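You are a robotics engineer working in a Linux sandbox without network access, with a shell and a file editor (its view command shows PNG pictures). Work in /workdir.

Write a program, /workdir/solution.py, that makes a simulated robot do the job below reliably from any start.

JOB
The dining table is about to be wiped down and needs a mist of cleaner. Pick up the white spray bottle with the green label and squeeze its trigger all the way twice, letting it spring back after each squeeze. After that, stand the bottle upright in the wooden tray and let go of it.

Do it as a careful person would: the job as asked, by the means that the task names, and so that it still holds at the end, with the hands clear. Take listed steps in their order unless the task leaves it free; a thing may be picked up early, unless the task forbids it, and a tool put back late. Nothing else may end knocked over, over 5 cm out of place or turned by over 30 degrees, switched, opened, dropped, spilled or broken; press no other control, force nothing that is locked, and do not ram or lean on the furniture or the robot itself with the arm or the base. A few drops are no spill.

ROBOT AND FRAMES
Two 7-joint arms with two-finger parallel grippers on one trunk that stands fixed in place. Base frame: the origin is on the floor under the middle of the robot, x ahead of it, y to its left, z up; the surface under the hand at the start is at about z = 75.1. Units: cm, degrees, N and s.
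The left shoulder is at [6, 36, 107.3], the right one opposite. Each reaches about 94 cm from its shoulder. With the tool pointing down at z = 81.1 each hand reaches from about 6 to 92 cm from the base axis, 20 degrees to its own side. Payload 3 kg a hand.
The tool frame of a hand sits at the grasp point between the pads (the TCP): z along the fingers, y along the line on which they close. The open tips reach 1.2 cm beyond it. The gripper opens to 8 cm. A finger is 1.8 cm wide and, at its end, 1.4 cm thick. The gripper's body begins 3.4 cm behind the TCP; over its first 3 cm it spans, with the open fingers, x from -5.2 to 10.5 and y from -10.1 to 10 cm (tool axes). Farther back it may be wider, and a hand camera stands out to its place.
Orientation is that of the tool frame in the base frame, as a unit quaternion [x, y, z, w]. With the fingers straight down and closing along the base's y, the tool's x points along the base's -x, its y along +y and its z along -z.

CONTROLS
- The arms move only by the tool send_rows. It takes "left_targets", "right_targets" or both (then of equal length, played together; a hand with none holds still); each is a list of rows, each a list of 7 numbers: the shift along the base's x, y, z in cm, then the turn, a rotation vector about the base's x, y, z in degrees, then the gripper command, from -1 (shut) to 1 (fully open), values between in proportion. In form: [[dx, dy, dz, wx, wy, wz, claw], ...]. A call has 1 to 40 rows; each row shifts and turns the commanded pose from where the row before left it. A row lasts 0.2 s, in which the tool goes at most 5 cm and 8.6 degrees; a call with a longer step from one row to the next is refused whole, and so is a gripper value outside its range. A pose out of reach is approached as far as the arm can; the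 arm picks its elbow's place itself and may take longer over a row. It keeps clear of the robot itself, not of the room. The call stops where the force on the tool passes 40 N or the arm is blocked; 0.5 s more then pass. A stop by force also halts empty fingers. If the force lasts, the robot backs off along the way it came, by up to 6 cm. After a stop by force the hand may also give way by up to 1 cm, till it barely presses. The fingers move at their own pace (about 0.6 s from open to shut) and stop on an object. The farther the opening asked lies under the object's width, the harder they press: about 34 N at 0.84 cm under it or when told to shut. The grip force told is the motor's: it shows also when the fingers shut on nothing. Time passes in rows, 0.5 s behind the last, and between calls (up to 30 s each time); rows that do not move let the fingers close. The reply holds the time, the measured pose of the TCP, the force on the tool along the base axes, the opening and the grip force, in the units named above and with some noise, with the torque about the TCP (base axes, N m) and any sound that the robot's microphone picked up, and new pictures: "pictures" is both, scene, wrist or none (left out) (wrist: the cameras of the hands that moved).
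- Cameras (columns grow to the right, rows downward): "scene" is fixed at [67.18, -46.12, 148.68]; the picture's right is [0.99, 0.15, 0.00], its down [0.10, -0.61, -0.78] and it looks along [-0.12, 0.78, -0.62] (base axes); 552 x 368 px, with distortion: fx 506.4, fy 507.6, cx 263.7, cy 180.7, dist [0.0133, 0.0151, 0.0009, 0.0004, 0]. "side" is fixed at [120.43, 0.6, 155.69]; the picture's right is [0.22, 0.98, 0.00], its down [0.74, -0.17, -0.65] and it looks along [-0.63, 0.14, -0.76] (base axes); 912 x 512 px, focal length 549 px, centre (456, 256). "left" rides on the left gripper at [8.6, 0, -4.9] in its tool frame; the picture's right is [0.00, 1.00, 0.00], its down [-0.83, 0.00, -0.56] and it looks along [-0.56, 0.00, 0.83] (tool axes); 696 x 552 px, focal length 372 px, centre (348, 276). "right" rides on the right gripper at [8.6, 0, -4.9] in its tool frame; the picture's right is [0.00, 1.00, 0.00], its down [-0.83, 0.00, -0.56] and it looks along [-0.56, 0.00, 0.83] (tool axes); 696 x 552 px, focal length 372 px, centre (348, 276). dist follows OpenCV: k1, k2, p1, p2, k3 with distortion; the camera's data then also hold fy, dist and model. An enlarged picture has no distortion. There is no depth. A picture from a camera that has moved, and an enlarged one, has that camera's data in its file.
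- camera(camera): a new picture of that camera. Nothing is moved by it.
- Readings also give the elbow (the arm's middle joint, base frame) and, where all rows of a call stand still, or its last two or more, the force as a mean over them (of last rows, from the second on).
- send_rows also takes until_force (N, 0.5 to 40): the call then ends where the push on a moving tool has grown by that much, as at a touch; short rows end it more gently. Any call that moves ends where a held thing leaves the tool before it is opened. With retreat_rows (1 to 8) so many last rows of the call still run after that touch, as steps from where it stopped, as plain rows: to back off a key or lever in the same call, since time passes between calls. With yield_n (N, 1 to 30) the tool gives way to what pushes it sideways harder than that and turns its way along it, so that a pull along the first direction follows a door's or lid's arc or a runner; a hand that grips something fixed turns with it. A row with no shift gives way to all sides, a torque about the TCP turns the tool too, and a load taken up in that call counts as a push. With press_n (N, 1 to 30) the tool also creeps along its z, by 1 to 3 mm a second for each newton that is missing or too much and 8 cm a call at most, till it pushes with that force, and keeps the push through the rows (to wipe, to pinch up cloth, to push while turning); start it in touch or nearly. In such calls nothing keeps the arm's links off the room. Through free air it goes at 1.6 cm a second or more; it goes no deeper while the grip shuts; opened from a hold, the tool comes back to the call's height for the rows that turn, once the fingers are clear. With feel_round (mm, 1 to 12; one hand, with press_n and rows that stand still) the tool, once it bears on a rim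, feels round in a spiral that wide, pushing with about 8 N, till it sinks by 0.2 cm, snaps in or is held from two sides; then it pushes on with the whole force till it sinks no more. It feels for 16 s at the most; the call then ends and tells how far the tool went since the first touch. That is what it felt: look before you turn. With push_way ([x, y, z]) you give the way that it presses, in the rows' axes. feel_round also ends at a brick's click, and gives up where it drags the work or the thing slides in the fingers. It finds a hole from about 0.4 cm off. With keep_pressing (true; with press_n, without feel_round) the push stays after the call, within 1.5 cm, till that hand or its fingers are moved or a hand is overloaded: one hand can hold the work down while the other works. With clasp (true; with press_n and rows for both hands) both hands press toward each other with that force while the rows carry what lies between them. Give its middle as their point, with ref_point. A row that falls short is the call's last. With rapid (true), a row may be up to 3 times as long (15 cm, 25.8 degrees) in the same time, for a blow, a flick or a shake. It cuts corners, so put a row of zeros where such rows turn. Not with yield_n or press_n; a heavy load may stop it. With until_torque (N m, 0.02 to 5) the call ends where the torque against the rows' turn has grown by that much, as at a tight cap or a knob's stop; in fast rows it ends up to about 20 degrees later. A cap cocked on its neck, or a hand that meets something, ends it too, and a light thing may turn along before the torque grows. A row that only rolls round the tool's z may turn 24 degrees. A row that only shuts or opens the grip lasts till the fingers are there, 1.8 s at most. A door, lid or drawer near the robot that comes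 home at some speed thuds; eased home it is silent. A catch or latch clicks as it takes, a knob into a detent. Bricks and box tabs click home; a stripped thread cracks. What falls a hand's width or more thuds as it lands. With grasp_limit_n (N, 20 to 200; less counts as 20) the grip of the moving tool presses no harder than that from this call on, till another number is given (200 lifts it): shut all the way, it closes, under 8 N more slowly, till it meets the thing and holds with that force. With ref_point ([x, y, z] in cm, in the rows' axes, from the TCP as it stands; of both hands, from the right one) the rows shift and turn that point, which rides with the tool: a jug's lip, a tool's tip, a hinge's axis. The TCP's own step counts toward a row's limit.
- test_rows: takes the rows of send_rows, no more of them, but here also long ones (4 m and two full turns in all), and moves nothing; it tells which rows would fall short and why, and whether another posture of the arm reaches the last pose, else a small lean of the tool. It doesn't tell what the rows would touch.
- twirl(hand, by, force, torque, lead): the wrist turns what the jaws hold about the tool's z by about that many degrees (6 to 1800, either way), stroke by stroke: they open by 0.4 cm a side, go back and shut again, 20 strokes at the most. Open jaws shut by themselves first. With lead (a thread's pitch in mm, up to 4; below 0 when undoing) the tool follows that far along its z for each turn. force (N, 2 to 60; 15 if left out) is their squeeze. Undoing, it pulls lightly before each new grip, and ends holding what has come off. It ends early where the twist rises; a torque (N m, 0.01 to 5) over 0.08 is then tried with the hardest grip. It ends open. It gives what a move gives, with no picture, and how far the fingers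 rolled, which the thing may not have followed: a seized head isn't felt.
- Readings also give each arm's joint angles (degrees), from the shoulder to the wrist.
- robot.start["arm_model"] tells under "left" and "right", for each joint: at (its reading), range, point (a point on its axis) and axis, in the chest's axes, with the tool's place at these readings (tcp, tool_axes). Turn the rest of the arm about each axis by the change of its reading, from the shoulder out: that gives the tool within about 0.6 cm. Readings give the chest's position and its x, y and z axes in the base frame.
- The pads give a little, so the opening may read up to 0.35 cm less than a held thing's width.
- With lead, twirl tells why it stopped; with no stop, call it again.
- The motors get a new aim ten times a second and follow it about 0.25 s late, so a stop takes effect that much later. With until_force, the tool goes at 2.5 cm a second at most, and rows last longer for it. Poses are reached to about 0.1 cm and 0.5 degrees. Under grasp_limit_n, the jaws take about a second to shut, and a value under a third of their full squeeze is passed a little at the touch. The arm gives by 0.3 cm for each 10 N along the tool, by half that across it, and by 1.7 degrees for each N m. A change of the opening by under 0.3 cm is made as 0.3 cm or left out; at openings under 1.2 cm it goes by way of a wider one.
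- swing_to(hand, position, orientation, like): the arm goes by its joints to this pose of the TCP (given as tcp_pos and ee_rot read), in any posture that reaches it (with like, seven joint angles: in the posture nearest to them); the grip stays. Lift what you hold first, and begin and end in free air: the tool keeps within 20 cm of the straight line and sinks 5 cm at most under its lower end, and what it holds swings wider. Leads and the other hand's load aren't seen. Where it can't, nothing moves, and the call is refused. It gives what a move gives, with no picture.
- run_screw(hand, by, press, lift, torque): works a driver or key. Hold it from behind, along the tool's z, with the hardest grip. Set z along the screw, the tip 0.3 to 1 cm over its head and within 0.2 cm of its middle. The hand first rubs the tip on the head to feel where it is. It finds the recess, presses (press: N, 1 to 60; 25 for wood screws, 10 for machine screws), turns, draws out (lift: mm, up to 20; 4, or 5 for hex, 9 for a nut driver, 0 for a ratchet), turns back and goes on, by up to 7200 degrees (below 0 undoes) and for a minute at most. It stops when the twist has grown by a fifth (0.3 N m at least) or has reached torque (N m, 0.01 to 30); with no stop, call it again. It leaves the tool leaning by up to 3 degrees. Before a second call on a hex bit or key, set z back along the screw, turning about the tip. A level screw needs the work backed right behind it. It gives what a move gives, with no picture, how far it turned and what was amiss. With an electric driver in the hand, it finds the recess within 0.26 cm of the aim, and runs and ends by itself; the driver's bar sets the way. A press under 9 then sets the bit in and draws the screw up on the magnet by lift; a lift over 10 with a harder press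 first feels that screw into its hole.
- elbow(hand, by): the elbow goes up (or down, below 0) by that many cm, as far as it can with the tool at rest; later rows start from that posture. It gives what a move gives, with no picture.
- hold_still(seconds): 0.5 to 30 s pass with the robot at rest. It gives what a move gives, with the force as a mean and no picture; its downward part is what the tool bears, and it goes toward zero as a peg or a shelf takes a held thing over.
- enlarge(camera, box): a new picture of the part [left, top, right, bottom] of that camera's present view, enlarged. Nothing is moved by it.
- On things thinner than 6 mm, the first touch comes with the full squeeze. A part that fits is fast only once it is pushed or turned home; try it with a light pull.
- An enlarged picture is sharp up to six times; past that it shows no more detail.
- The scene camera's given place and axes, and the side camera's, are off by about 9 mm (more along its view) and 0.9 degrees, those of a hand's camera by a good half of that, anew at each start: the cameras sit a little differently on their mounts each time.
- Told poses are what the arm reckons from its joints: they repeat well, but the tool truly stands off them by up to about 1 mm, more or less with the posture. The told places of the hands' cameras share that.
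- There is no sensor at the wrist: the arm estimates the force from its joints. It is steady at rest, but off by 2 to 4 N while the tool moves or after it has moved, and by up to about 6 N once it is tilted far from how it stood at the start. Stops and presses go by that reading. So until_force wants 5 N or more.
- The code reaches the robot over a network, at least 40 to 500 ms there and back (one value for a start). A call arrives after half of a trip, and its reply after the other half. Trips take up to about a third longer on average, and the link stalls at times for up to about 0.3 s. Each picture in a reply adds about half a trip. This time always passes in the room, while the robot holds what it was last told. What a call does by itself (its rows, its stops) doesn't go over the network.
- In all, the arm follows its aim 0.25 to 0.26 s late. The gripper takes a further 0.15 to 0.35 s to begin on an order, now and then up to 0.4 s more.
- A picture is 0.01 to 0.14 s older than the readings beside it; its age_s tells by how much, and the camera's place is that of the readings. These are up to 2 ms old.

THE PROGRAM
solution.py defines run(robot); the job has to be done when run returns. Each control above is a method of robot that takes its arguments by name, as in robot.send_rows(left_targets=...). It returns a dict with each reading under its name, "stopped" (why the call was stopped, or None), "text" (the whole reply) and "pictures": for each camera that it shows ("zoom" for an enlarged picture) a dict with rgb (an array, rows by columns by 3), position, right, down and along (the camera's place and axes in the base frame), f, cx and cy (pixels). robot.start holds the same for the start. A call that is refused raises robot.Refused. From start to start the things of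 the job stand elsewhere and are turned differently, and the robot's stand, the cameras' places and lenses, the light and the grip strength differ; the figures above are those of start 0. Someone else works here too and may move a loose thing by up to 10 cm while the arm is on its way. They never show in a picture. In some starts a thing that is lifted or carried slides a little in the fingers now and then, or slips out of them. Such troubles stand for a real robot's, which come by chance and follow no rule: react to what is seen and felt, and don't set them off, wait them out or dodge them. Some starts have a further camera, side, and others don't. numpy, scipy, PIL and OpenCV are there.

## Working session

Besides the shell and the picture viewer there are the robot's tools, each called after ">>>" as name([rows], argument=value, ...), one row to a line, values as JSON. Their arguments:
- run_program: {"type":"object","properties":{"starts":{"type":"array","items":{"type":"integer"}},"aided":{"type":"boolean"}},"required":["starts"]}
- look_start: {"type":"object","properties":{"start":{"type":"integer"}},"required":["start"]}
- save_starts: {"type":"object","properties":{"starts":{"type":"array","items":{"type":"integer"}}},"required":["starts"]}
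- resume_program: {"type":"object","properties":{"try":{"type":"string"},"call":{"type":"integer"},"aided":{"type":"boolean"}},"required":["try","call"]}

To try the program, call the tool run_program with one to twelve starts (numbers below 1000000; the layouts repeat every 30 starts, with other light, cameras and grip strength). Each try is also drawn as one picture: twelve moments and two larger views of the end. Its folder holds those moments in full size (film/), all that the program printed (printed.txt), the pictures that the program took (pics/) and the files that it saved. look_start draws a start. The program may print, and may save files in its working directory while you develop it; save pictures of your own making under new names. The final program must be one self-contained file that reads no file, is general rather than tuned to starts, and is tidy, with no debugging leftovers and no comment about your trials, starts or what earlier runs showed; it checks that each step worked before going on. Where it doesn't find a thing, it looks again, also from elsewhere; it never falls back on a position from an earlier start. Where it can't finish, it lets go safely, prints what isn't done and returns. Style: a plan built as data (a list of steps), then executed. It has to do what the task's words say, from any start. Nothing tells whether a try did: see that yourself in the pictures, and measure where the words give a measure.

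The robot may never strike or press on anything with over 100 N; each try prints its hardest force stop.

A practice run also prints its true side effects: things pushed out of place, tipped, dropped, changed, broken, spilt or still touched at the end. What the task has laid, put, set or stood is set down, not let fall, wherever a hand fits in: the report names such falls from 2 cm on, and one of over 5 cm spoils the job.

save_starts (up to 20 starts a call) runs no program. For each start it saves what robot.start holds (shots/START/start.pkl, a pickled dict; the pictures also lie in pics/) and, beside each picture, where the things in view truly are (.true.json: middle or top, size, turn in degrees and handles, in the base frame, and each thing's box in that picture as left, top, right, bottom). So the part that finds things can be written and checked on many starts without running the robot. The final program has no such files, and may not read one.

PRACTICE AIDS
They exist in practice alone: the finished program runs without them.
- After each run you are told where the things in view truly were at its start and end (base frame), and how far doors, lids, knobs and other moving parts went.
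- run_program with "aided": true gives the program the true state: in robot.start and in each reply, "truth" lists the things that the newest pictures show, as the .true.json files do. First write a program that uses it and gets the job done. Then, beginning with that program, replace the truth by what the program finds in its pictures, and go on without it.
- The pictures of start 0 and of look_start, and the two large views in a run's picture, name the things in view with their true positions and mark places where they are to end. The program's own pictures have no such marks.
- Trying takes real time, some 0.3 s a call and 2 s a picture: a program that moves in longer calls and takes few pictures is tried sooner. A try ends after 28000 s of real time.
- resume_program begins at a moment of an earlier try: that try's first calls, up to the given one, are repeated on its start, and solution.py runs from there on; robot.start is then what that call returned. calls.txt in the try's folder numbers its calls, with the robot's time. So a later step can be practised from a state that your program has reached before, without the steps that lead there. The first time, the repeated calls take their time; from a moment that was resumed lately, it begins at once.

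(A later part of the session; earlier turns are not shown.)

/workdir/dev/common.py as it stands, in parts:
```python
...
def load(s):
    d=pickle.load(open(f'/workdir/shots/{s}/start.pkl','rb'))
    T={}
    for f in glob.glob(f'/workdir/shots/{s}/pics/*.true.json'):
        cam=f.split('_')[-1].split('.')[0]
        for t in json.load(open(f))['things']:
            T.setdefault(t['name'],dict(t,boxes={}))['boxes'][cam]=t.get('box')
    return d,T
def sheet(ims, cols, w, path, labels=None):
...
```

>>> run_program(starts=[0], aided=true)

```text
start 0: the program ran to its end; ended at 63 s after 42 calls; force stops 0; side effects: none; picture: runs/004_start0/film.png
truly, at the start (base frame, cm): spray bottle middle [56.7, 2.0, 88.6], turned 80.0 degrees; spray bottle trigger middle [56.0, -1.7, 97.6], turned to -0.0 degrees (shut 0.0, open 20.0); wooden tray middle [78.5, 28.9, 78.2], turned 90.0 degrees
truly, at the end (base frame, cm): spray bottle middle [78.9, 29.2, 89.5], turned -179.0 degrees; spray bottle trigger middle [82.6, 29.2, 98.5], turned to -0.0 degrees (shut 0.0, open 20.0); wooden tray middle [78.5, 28.9, 78.2], turned 90.0 degrees; dirty fork middle [57.0, -45.6, 76.2], turned -8.0 degrees
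truly, parts that move: spray bottle trigger turns from 0 (shut) to 20 (open) degrees: -0 at the start, -0 to 20 on the way, -0 at the end
.1, 96.6], -180.0, 2, None), ([58.3, 0.1, 105.7], None, None, 20.0)]
43.0 right [56.24, -0.06, 104.28] F [6.2, -0.2, -4.8] [-6.6, -2.7, -0.6] gap 2.41 5.3 33.5 [129.0, -62.5, -95.8, 125.9, 63.4, 28.3, -136.4]
w4.0 [([55.7, 0.1, 96.6], -180.0, 2, None), ([58.3, 0.1, 105.7], None, None, 20.0)]
45.7 right [56.2, -0.05, 104.26] F [-0.1, -0.5, -7.8] [-0.7, -2.0, -0.8] gap 2.41 7.0 0.0 [128.9, -62.6, -95.7, 126.0, 63.4, 28.2, -136.2]
w7.0 [([55.3, 0.0, 96.5], -180.0, 1, None), ([58.9, 0.0, 105.6], None, None, -0.0)]
47.6 right [56.21, -0.05, 104.25] F [0.0, -0.5, -7.7] [-0.7, -2.1, -0.8] gap 2.41 7.99 0.1 [129.0, -62.5, -95.7, 126.0, 63.4, 28.2, -136.2]
49.5 right [56.77, -16.29, 104.33] F [-0.4, -0.1, -7.6] [-1.6, -2.0, -0.5] gap 2.41 7.99 0.2 [105.6, -55.4, -97.0, 132.1, 51.6, 46.9, -128.5]
54.0 left [78.47, 28.79, 109.31] F [-0.4, 0.6, -7.6] [-1.0, -2.7, -0.3] gap 2.41 7.99 34.1 [6.4, 34.5, -1.0, 65.7, 0.5, 79.7, 5.4]
STOP stopped in row 18 (left hand): the force on the tool changed by as much as was asked; the commanded pose now lies on the row's line, as far along as the tool got
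58.8 left [78.45, 29.01, 101.24] F [-0.3, 0.2, -5.0] [-1.1, -2.6, -0.3] gap 2.41 7.99 34.1 [6.2, 36.0, -1.0, 75.0, 0.6, 69.2, 5.6]
clock: 58.8
left_tcp_pos: [78.45, 29.01, 101.24]
left_ee_rot: [-0.003, 1.0, 0.0, -0.002]
left_force: [-0.3, 0.2, -5.0]
left_ft_torque: [-0.06, -0.1, 0.23]
left_finger_gap: 2.41
left_grip_force: 34.1
left_joint angles: [6.2, 36.0, -1.0, 75.0, 0.6, 69.2, 5.6]
left_elbow: [31.11, 33.4, 128.0]
right_tcp_pos: [56.8, -16.24, 104.33]
right_ee_rot: [0.502, -0.5, -0.498, -0.5]
right_force: [-1.1, -2.6, -0.3]
right_ft_torque: [0.18, -0.22, -0.13]
right_finger_gap: 7.99
right_grip_force: 0.1
right_joint angles: [105.7, -55.5, -97.0, 132.1, 51.5, 46.9, -128.5]
right_elbow: [21.12, -59.41, 124.4]
left joints allow a turn about the tool's z of: [230.0, -120.0]
chest position: [0.03, 0.02, 107.31]
chest axes: [[1.0, 0.0, -0.0001], [0.0, 1.0, -0.0001], [0.0001, 0.0001, 1.0]]
stopped in row 18 (left hand): the force on the tool changed by as much as was asked; the commanded pose now lies on the row's line, as far along as the tool got
60.6 left [78.44, 29.01, 101.23] F [-0.7, 0.0, 1.2] [-1.2, -2.6, 0.0] gap 7.99 7.99 0.0 [6.2, 35.8, -1.0, 75.4, 0.6, 68.8, 5.6]
62.4 left [78.46, 28.9, 111.25] F [-1.6, 0.3, -0.4] [-0.4, -2.6, -0.4] gap 7.99 7.99 0.1 [6.2, 34.8, -0.9, 62.4, 0.5, 82.7, 5.3]
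end [([78.9, 29.2, 89.5], -179.0, 0, None), ([82.6, 29.2, 98.5], None, None, -0.0)]
```

```bash
cd /workdir; grep -v -E '^(left_|right_|chest|clock)' runs/004_start0/printed.txt | cut -c1-900 | head -42; cd dev; python3 -c "
from common import *
P=pickle.load(open('../runs/004_start0/pics.pkl','rb'))
P=[p for p in P if p['tag'] not in ('w6.5','w4.5','w5.0','end')]
sheet([p['rgb'] for p in P],4,480,'/tmp/a.png',[p['tag'] for p in P])
"
```

```text
3.1 right [47.89, -39.96, 117.94] F [-0.6, 2.0, 1.3] [-1.1, 0.8, -0.1] gap 7.99 7.99 0.0 [26.0, -38.9, -34.8, 138.8, 7.0, 61.3, -67.7]
{'stopped': None, 'text': 'left hand would fall short: row 6 (row 6: the arm is stretched; short by 16.5 cm and 0.0 degrees; no clear posture reaches the last pose from here)', 'left hand would fall short': 'row 6 (row 6: the arm is stretched; short by 16.5 cm and 0.0 degrees; no clear posture reaches the last pose from here)', 'pictures': {}}
{'stopped': None, 'text': 'every row is in reach', 'every row is in reach': '', 'pictures': {}}
8.1 left [56.72, 2.02, 110.04] F [-1.3, -0.3, 2.9] [-1.1, -1.4, -0.8] gap 7.99 7.99 0.1 [20.2, 10.2, 14.7, 101.3, -2.6, 69.0, -64.5]
hover [([56.7, 2.0, 88.6], 80.0, 0, None), ([56.0, -1.7, 97.6], None, None, -0.0)]
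dict_keys(['stopped', 'text', 'taken', 'truth', 'pictures']) taken
10.3 left [56.74, 2.02, 100.29] F [0.3, 0.4, 2.2] [-1.0, -1.1, -0.5] gap 7.99 7.99 0.1 [20.4, 14.9, 14.4, 109.9, -4.7, 55.6, -62.9]
at [([56.7, 2.0, 88.6], 80.0, 0, None), ([56.0, -1.7, 97.6], None, None, -0.0)]
12.6 left [56.72, 2.03, 100.29] F [-0.2, 0.6, 1.9] [-1.0, -1.2, -0.5] gap 2.41 7.99 34.3 [20.4, 14.9, 14.4, 109.9, -4.7, 55.7, -62.9]
14.6 left [56.76, 2.07, 108.33] F [-0.2, 0.9, -7.7] [-1.1, -1.5, -0.3] gap 2.41 7.99 34.1 [19.7, 10.5, 15.0, 103.6, -2.8, 66.1, -64.2]
lifted [([56.8, 1.9, 96.6], 80.0, 0, None), ([56.1, -1.7, 105.7], None, None, -0.0)]
19.7 left [54.99, -0.07, 108.27] F [-1.2, -0.2, -8.3] [-1.3, -1.2, -0.3] gap 2.41 7.99 34.3 [27.4, 10.2, 9.7, 103.8, -1.9, 66.4, 37.1]
[-0.9, 0.5, -7.9]
24.5 right [56.46, -16.22, 104.38] F [-1.0, -0.6, -7.6] [-1.0, -1.4, -0.8] gap 2.41 7.99 0.1 [105.4, -54.6, -96.9, 132.5, 52.3, 47.5, -128.9]
side16 [([55.2, 0.1, 96.6], -180.0, 0, None), ([58.9, 0.1, 105.7], None, None, -0.0)]
26.3 right [56.49, -6.26, 104.26] F [-0.5, 0.2, -8.3] [-1.1, -2.7, -1.1] gap 2.41 7.99 0.1 [119.6, -59.2, -96.0, 129.7, 60.1, 35.2, -134.3]
side6 [([55.3, 0.0, 96.6], -180.0, 0, None), ([59.0, 0.0, 105.6], None, None, -0.0)]
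every row is in reach
30.4 right [56.49, -0.09, 104.3] F [-1.3, 1.2, -7.5] [-0.8, -2.6, 0.3] gap 2.41 7.99 0.0 [129.1, -62.3, -95.8, 125.7, 63.2, 28.2, -136.5]
side0 [([55.2, 0.1, 96.6], -180.0, 0, None), ([58.9, 0.0, 105.7], None, None, -0.0)]
s [([55.2, 0.1, 96.6], -180.0, 0, None), ([58.9, 0.0, 105.7], None, None, -0.0)]
s [([55.2, 0.1, 96.6], -180.0, 0, None), ([58.9, 0.0, 105.7], None, None, -0.0)]
33.2 right [56.5, -0.1, 104.3] F [-1.3, 1.3, -7.5] [-0.8, -2.7, 0.4] gap 2.41 6.49 0.1 [129.1, -62.3, -95.8, 125.6, 63.2, 28.2, -136.5]
w6.5 [([55.2, 0.1, 96.6], -180.0, 0, None), ([58.9, 0.0, 105.7], None, None, -0.0)]
STOP stopped in row 1 (right hand): the held thing left the tool; the commanded pose is now the measured one
35.6 right [56.43, -0.13, 104.2] F [0.9, 1.1, -3.0] [-2.3, -1.3, -0.3] gap 2.41 6.05 12.9 [129.1, -62.3, -96.0, 125.7, 63.1, 28.4, -136.2]
w6.0 [([55.4, 0.1, 96.6], -180.0, 1, None), ([58.6, 0.1, 105.6], None, None, 8.1)]
37.6 right [56.36, -0.06, 104.25] F [4.0, 0.9, -6.0] [-4.7, -2.0, -0.2] gap 2.41 5.75 18.0 [129.1, -62.3, -95.9, 125.7, 63.1, 28.5, -136.1]
w5.5 [([55.6, 0.1, 96.6], -180.0, 1, None), ([58.6, 0.1, 105.6], None, None, 11.3)]
39.6 right [56.31, -0.06, 104.26] F [5.0, 0.0, -5.6] [-5.6, -1.8, -0.4] gap 2.41 5.54 20.7 [129.1, -62.2, -95.9, 125.8, 63.1, 28.6, -135.9]
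w5.0 [([55.6, 0.1, 96.6], -180.0, 1, None), ([58.5, 0.1, 105.6], None, None, 15.5)]
41.6 right [56.24, -0.06, 104.28] F [6.4, -0.3, -4.7] [-6.7, -2.5, -0.5] gap 2.41 5.3 33.3 [129.0, -62.5, -95.8, 125.9, 63.4, 28.3, -136.4]
w4.5 [([55.7, 0.1, 96.6], -180.0, 2, None), ([58.3, 0.1, 105.7], None, None, 20.0)]
43.0 right [56.24, -0.06, 104.28] F [6.2, -0.2, -4.8] [-6.6, -2.7, -0.6] gap 2.41 5.3 33.5 [129.0, -62.5, -95.8, 125.9, 63.4, 28.3, -136.4]
w4.0 [([55.7, 0.1, 96.6], -180.0, 2, None), ([58.3, 0.1, 105.7], None, None, 20.0)]
45.7 right [56.2, -0.05, 104.26] F [-0.1, -0.5, -7.8] [-0.7, -2.0, -0.8] gap 2.41 7.0 0.0 [128.9, -62.6, -95.7, 126.0, 63.4, 28.2, -136.2]
w7.0 [([55.3, 0.0, 96.5], -180.0, 1, None), ([58.9, 0.0, 105.6], None, None, -0.0)]
47.6 right [56.21, -0.05, 104.25] F [0.0, -0.5, -7.7] [-0.7, -2.1, -0.8] gap 2.41 7.99 0.1 [129.0, -62.5, -95.7, 126.0, 63.4, 28.2, -136.2]
49.5 right [56.77, -16.29, 104.33] F [-0.4, -0.1, -7.6] [-1.6, -2.0, -0.5] gap 2.41 7.99 0.2 [105.6, -55.4, -97.0, 132.1, 51.6, 46.9, -128.5]
54.0 left [78.47, 28.79, 109.31] F [-0.4, 0.6, -7.6] [-1.0, -2.7, -0.3] gap 2.41 7.99 34.1 [6.4, 34.5, -1.0, 65.7, 0.5, 79.7, 5.4]
STOP stopped in row 18 (left hand): the force on the tool changed by as much as was asked; the commanded pose now lies on the row's line, as far along as the tool got
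58.8 left [78.45, 29.01, 101.24] F [-0.3, 0.2, -5.0] [-1.1, -2.6, -0.3] gap 2.41 7.99 34.1 [6.2, 36.0, -1.0, 75.0, 0.6, 69.2, 5.6]
```

View /tmp/a.png

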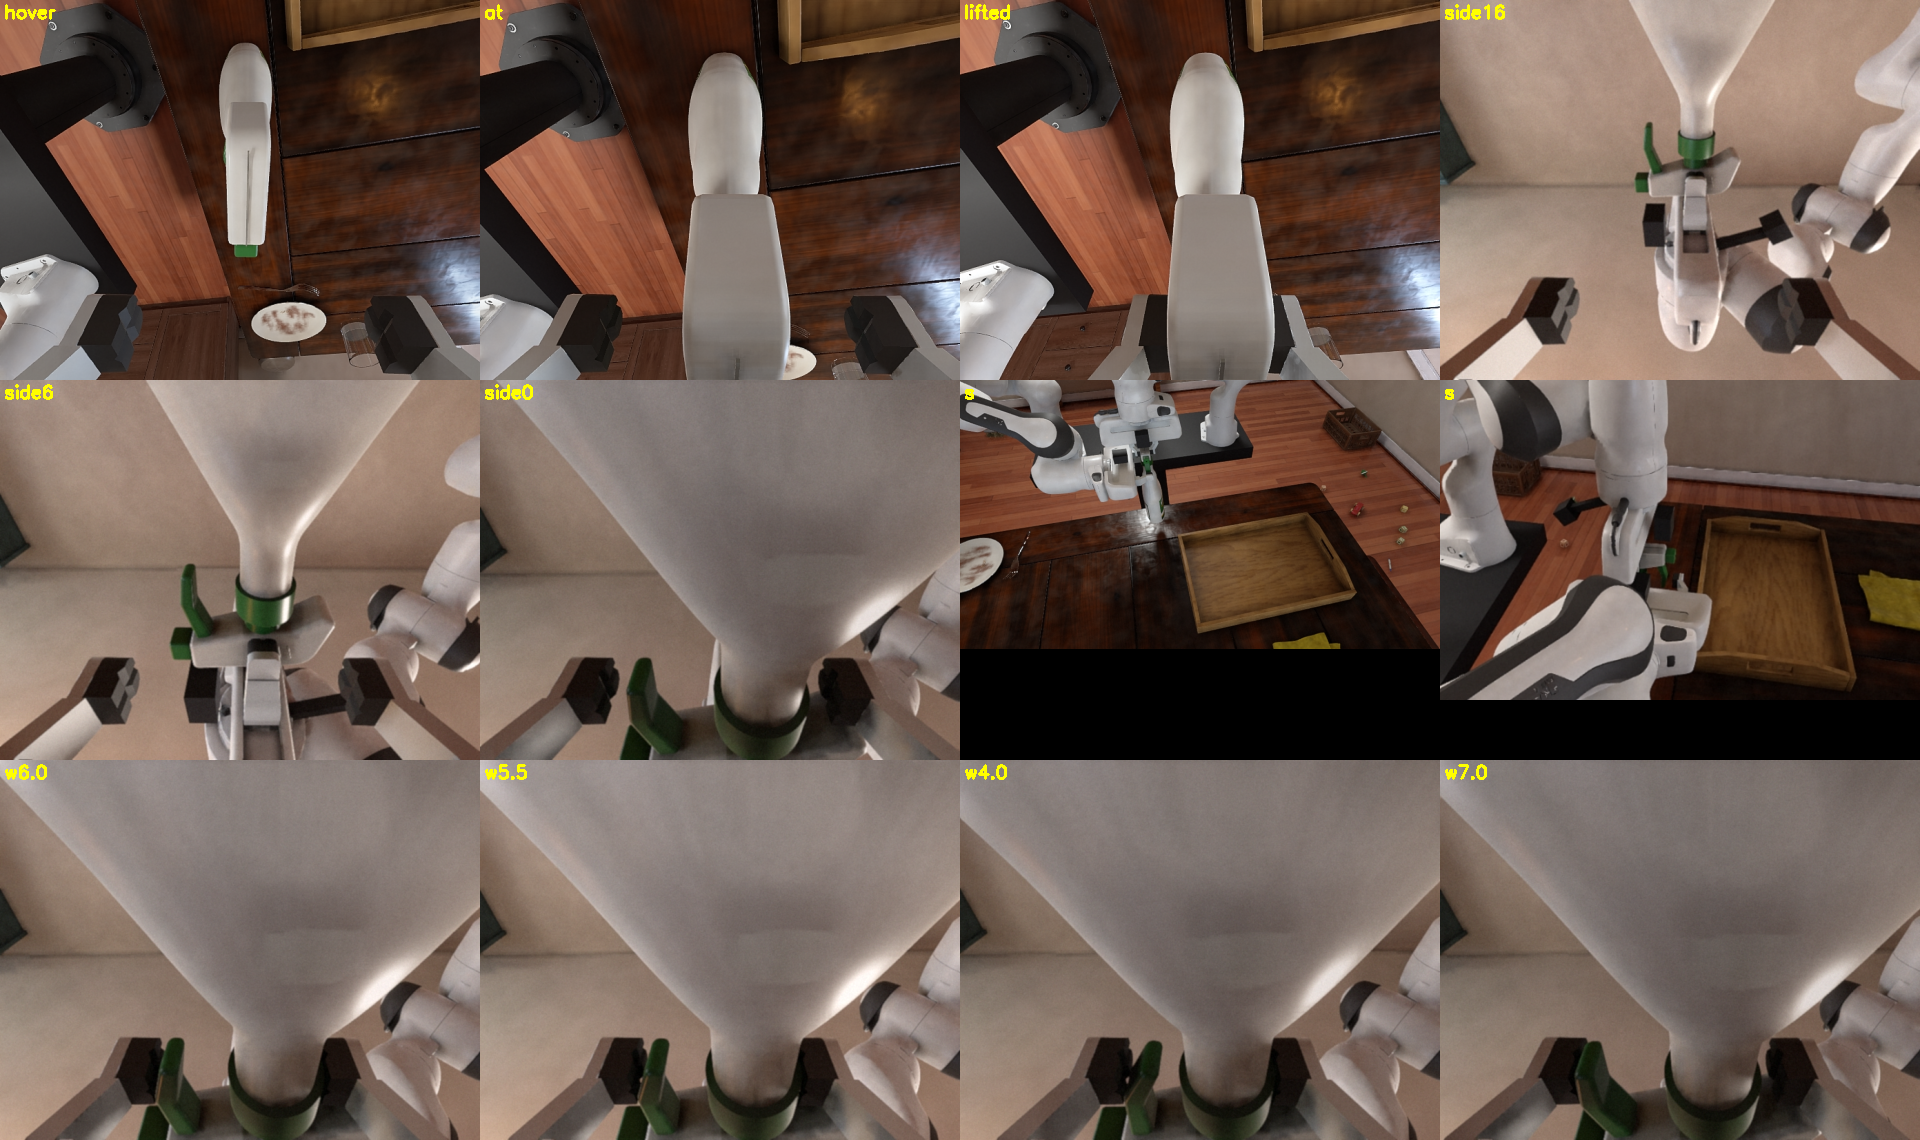

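```bash
cd /workdir; cat > solution.py <<'E'
import numpy as np, pickle
from scipy.spatial.transform import Rotation as Rot
UP=np.array([0,0,1.]); SIDE={'left':1,'right':-1}; OTHER={'left':'right','right':'left'}
def rz(a): return Rot.from_euler('z',a,degrees=True).as_matrix()
def ry(a): return Rot.from_euler('y',a,degrees=True).as_matrix()
DOWN=np.diag([-1.,1,-1])
def wrap(a): return (a+180)%360-180
def tool(P): return rz(P[3])@ry(-P[4])@DOWN
class Lost(Exception): pass
class Bot:
    def __init__(s,robot): s.r=robot; s.last=robot.start; s.claw={'left':1,'right':1}; s.yaw={'left':0,'right':0}; s.T={}; s.held=None
    def frame(s,h): return np.array(s.last[h+'_tcp_pos']),Rot.from_quat(s.last[h+'_ee_rot']).as_matrix()
    def pose(s,h):
        p,R=s.frame(h); y=np.degrees(np.arctan2(-R[0,1],R[1,1])); y=s.yaw[h]+wrap(y-s.yaw[h]); z=rz(-y)@R[:,2]
        return np.array([*p,y,np.degrees(np.arctan2(z[0],-z[2]))])
    def rows(s,h,way,step=4,turn=7):
        p,R=s.frame(h); P=s.pose(h); rows=[]
        for Q in way:
            Q=np.asarray(Q,float); d=Q-P
            n=max(1,int(np.ceil(max(np.linalg.norm(d[:3])/step,np.linalg.norm(d[3:])/turn))))
            for i in range(1,n+1):
                M=P+d*i/n; R1=tool(M)
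                rows.append([*(M[:3]-p),*Rot.from_matrix(R1@R.T).as_rotvec(degrees=True),s.claw[h]]); p,R=M[:3],R1
            P=Q
        return [[float(v) for v in r] for r in rows]
    def send(s,h,rows,**k):
        for i in range(0,len(rows),40):
            s.last=s.r.send_rows(**{h+'_targets':rows[i:i+40]},**k)
            ex=[l for l in s.last['text'].split('\n') if not l.startswith(('left','right','chest','clock'))]
            if ex: print('  !',ex)
            if s.last['stopped']: break
        L=s.last
        print(' ',L['clock'],h,s.pose(h).round(1).tolist(),'F',L['left_force'],L['right_force'],'gap',L['left_finger_gap'],L['right_finger_gap'],L[h+'_grip_force'],[round(v) for v in L[h+'_joint angles']])
        if s.held and not 1.9<L[s.held+'_finger_gap']<3:
            print('LOST'); s.pic('scene','lost'); s.pic(s.held,'lost'); raise Lost
    def move(s,h,way,step=4,turn=7,**k):
        rows=s.rows(h,way,step,turn); s.yaw[h]=way[-1][3]; s.send(h,rows,**k)
    def grip(s,h,w,**k): s.claw[h]=w/4-1; s.send(h,[[0]*6+[s.claw[h]]],**k)
    def pic(s,c,tag):
        r=s.r.camera(camera=c); s.T.update({t['name']:t for t in r['truth']})
        print('PIC',c,tag,[(t['centre'],t.get('yaw'),t.get('tilt'),t.get('now')) for t in r['truth'] if 'spray' in t['name'] or 'tray' in t['name']]); return r
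    def tr(s,tag): print('TR',tag,[(t['centre'],t.get('yaw'),t.get('tilt'),t.get('now')) for t in s.last['truth'] if 'spray' in t['name']])
    def bottle(s):
        t=s.T['spray bottle']; return np.array(t['centre'])-13.5*UP, wrap(t['yaw']+180)
def stretch(h,P):
    z=tool(P)[:,2]; v=np.array(P[:3])-20.7*z-[6,36*SIDE[h],107.3]; a=v@z
    return np.hypot(a,np.linalg.norm(v-a*z)-8.8)
def grasp(h,B,head,flip,lean,dz=0):
    s=SIDE[h]; az=np.degrees(np.arctan2(B[1]-36*s,B[0]-6)); mid=az-45*s
    y=mid+wrap(head+flip-mid); P=np.array([B[0],B[1],B[2]+25.2+abs(lean)/60+dz,y,lean])
    return P, abs(y-mid)<150 and stretch(h,P)<70.7
def park(b,h): 
    P=b.pose(h); P[2]=max(P[2],112)
    b.move(h,[P,[42,SIDE[h]*46,120,0,0]])
def pick(b,h,flip,lean):
    for i in range(3):
        B,head=b.bottle(); b.move(h,[grasp(h,B,head,flip,lean,9)[0]]); b.pic(h,'hover')
        if np.linalg.norm(b.bottle()[0]-B)<0.5: break
        print('MOVED')
    b.move(h,[grasp(h,B,head,flip,lean)[0]],2); b.tr('at'); b.grip(h,0); b.held=h
    b.move(h,[grasp(h,B,head,flip,lean,8)[0]],1.5); b.tr('lifted')
def put(b,h,flip,lean,S,head):
    b.move(h,[grasp(h,S,head,flip,lean,8)[0]],2.5,5); b.pic(h,'over')
    b.move(h,[grasp(h,S,head,flip,lean,1.5)[0]],1.5); b.tr('low')
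    b.move(h,[grasp(h,S,head,flip,lean,-1)[0]],0.3,until_force=7)
    b.held=None; b.grip(h,8); b.move(h,[grasp(h,S,head,flip,lean,9)[0]],2.5); b.pic(h,'put')
def run(robot):
    try: go(robot)
    except Lost: pass
def go(robot):
    b=Bot(robot); b.T.update({t['name']:t for t in robot.start['truth']})
    for h in SIDE: b.move(h,[b.pose(h)+[0,0,6,0,0]])
    for i,(x,y,z,yaw,lean) in enumerate([(62,25,126,60,-34),(54,28,130,0,-12),(62,38,122,-70,0)]):
        for h,s in SIDE.items(): b.move(h,[[x,y*s+4,z,yaw*s,lean]],5,8)
        for h in SIDE: b.pic(h,f'survey{i}')
    for h in SIDE: park(b,h)
    for attempt in range(2):
        B,head=b.bottle()
        opts=[(h,f,l) for h,ls in (('left',[0]),('right',[0,15,-15,30,-30])) for l in ls for f in (0,180) if grasp(h,B,head,f,l,9)[1]]
        h,flip,lean=opts[0]; print('GRIP',opts[0])
        pick(b,h,flip,lean)
        if h=='left': break
        put(b,h,flip,lean,np.array([58,-12,75.1]),-30); park(b,h)
    S=np.array([57,-10,75.1+8])
    b.move('left',[grasp(h,S,0,flip,0)[0]],2.5,5); b.tr('station')
    P=np.array([*(S+[1.3,-0.2,21.2]),90,90])
    b.move('right',[[50,-44,116,50,40],P+[0,-14,0,0,0],P+[0,-7,0,0,0]]); b.pic('right','side')
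    b.move('right',[P],1,until_force=8); b.tr('in')
    for w in (5.4,5.0,0,8):
        b.grip('right',w); b.tr(f'w{w}')
    b.move('right',[P+[0,0,-1,0,0]],1)
    for w in (5.4,5.0,4.6,0,8):
        b.grip('right',w); b.tr(f'low w{w}')
    b.move('right',[P+[0,-16,0,0,0],[50,-40,116,50,20]])
    tr=np.array(b.T['wooden tray']['centre']); tr[2]=76.0
    put(b,h,flip,0,tr,0)
E
```

```text
(no output)
```

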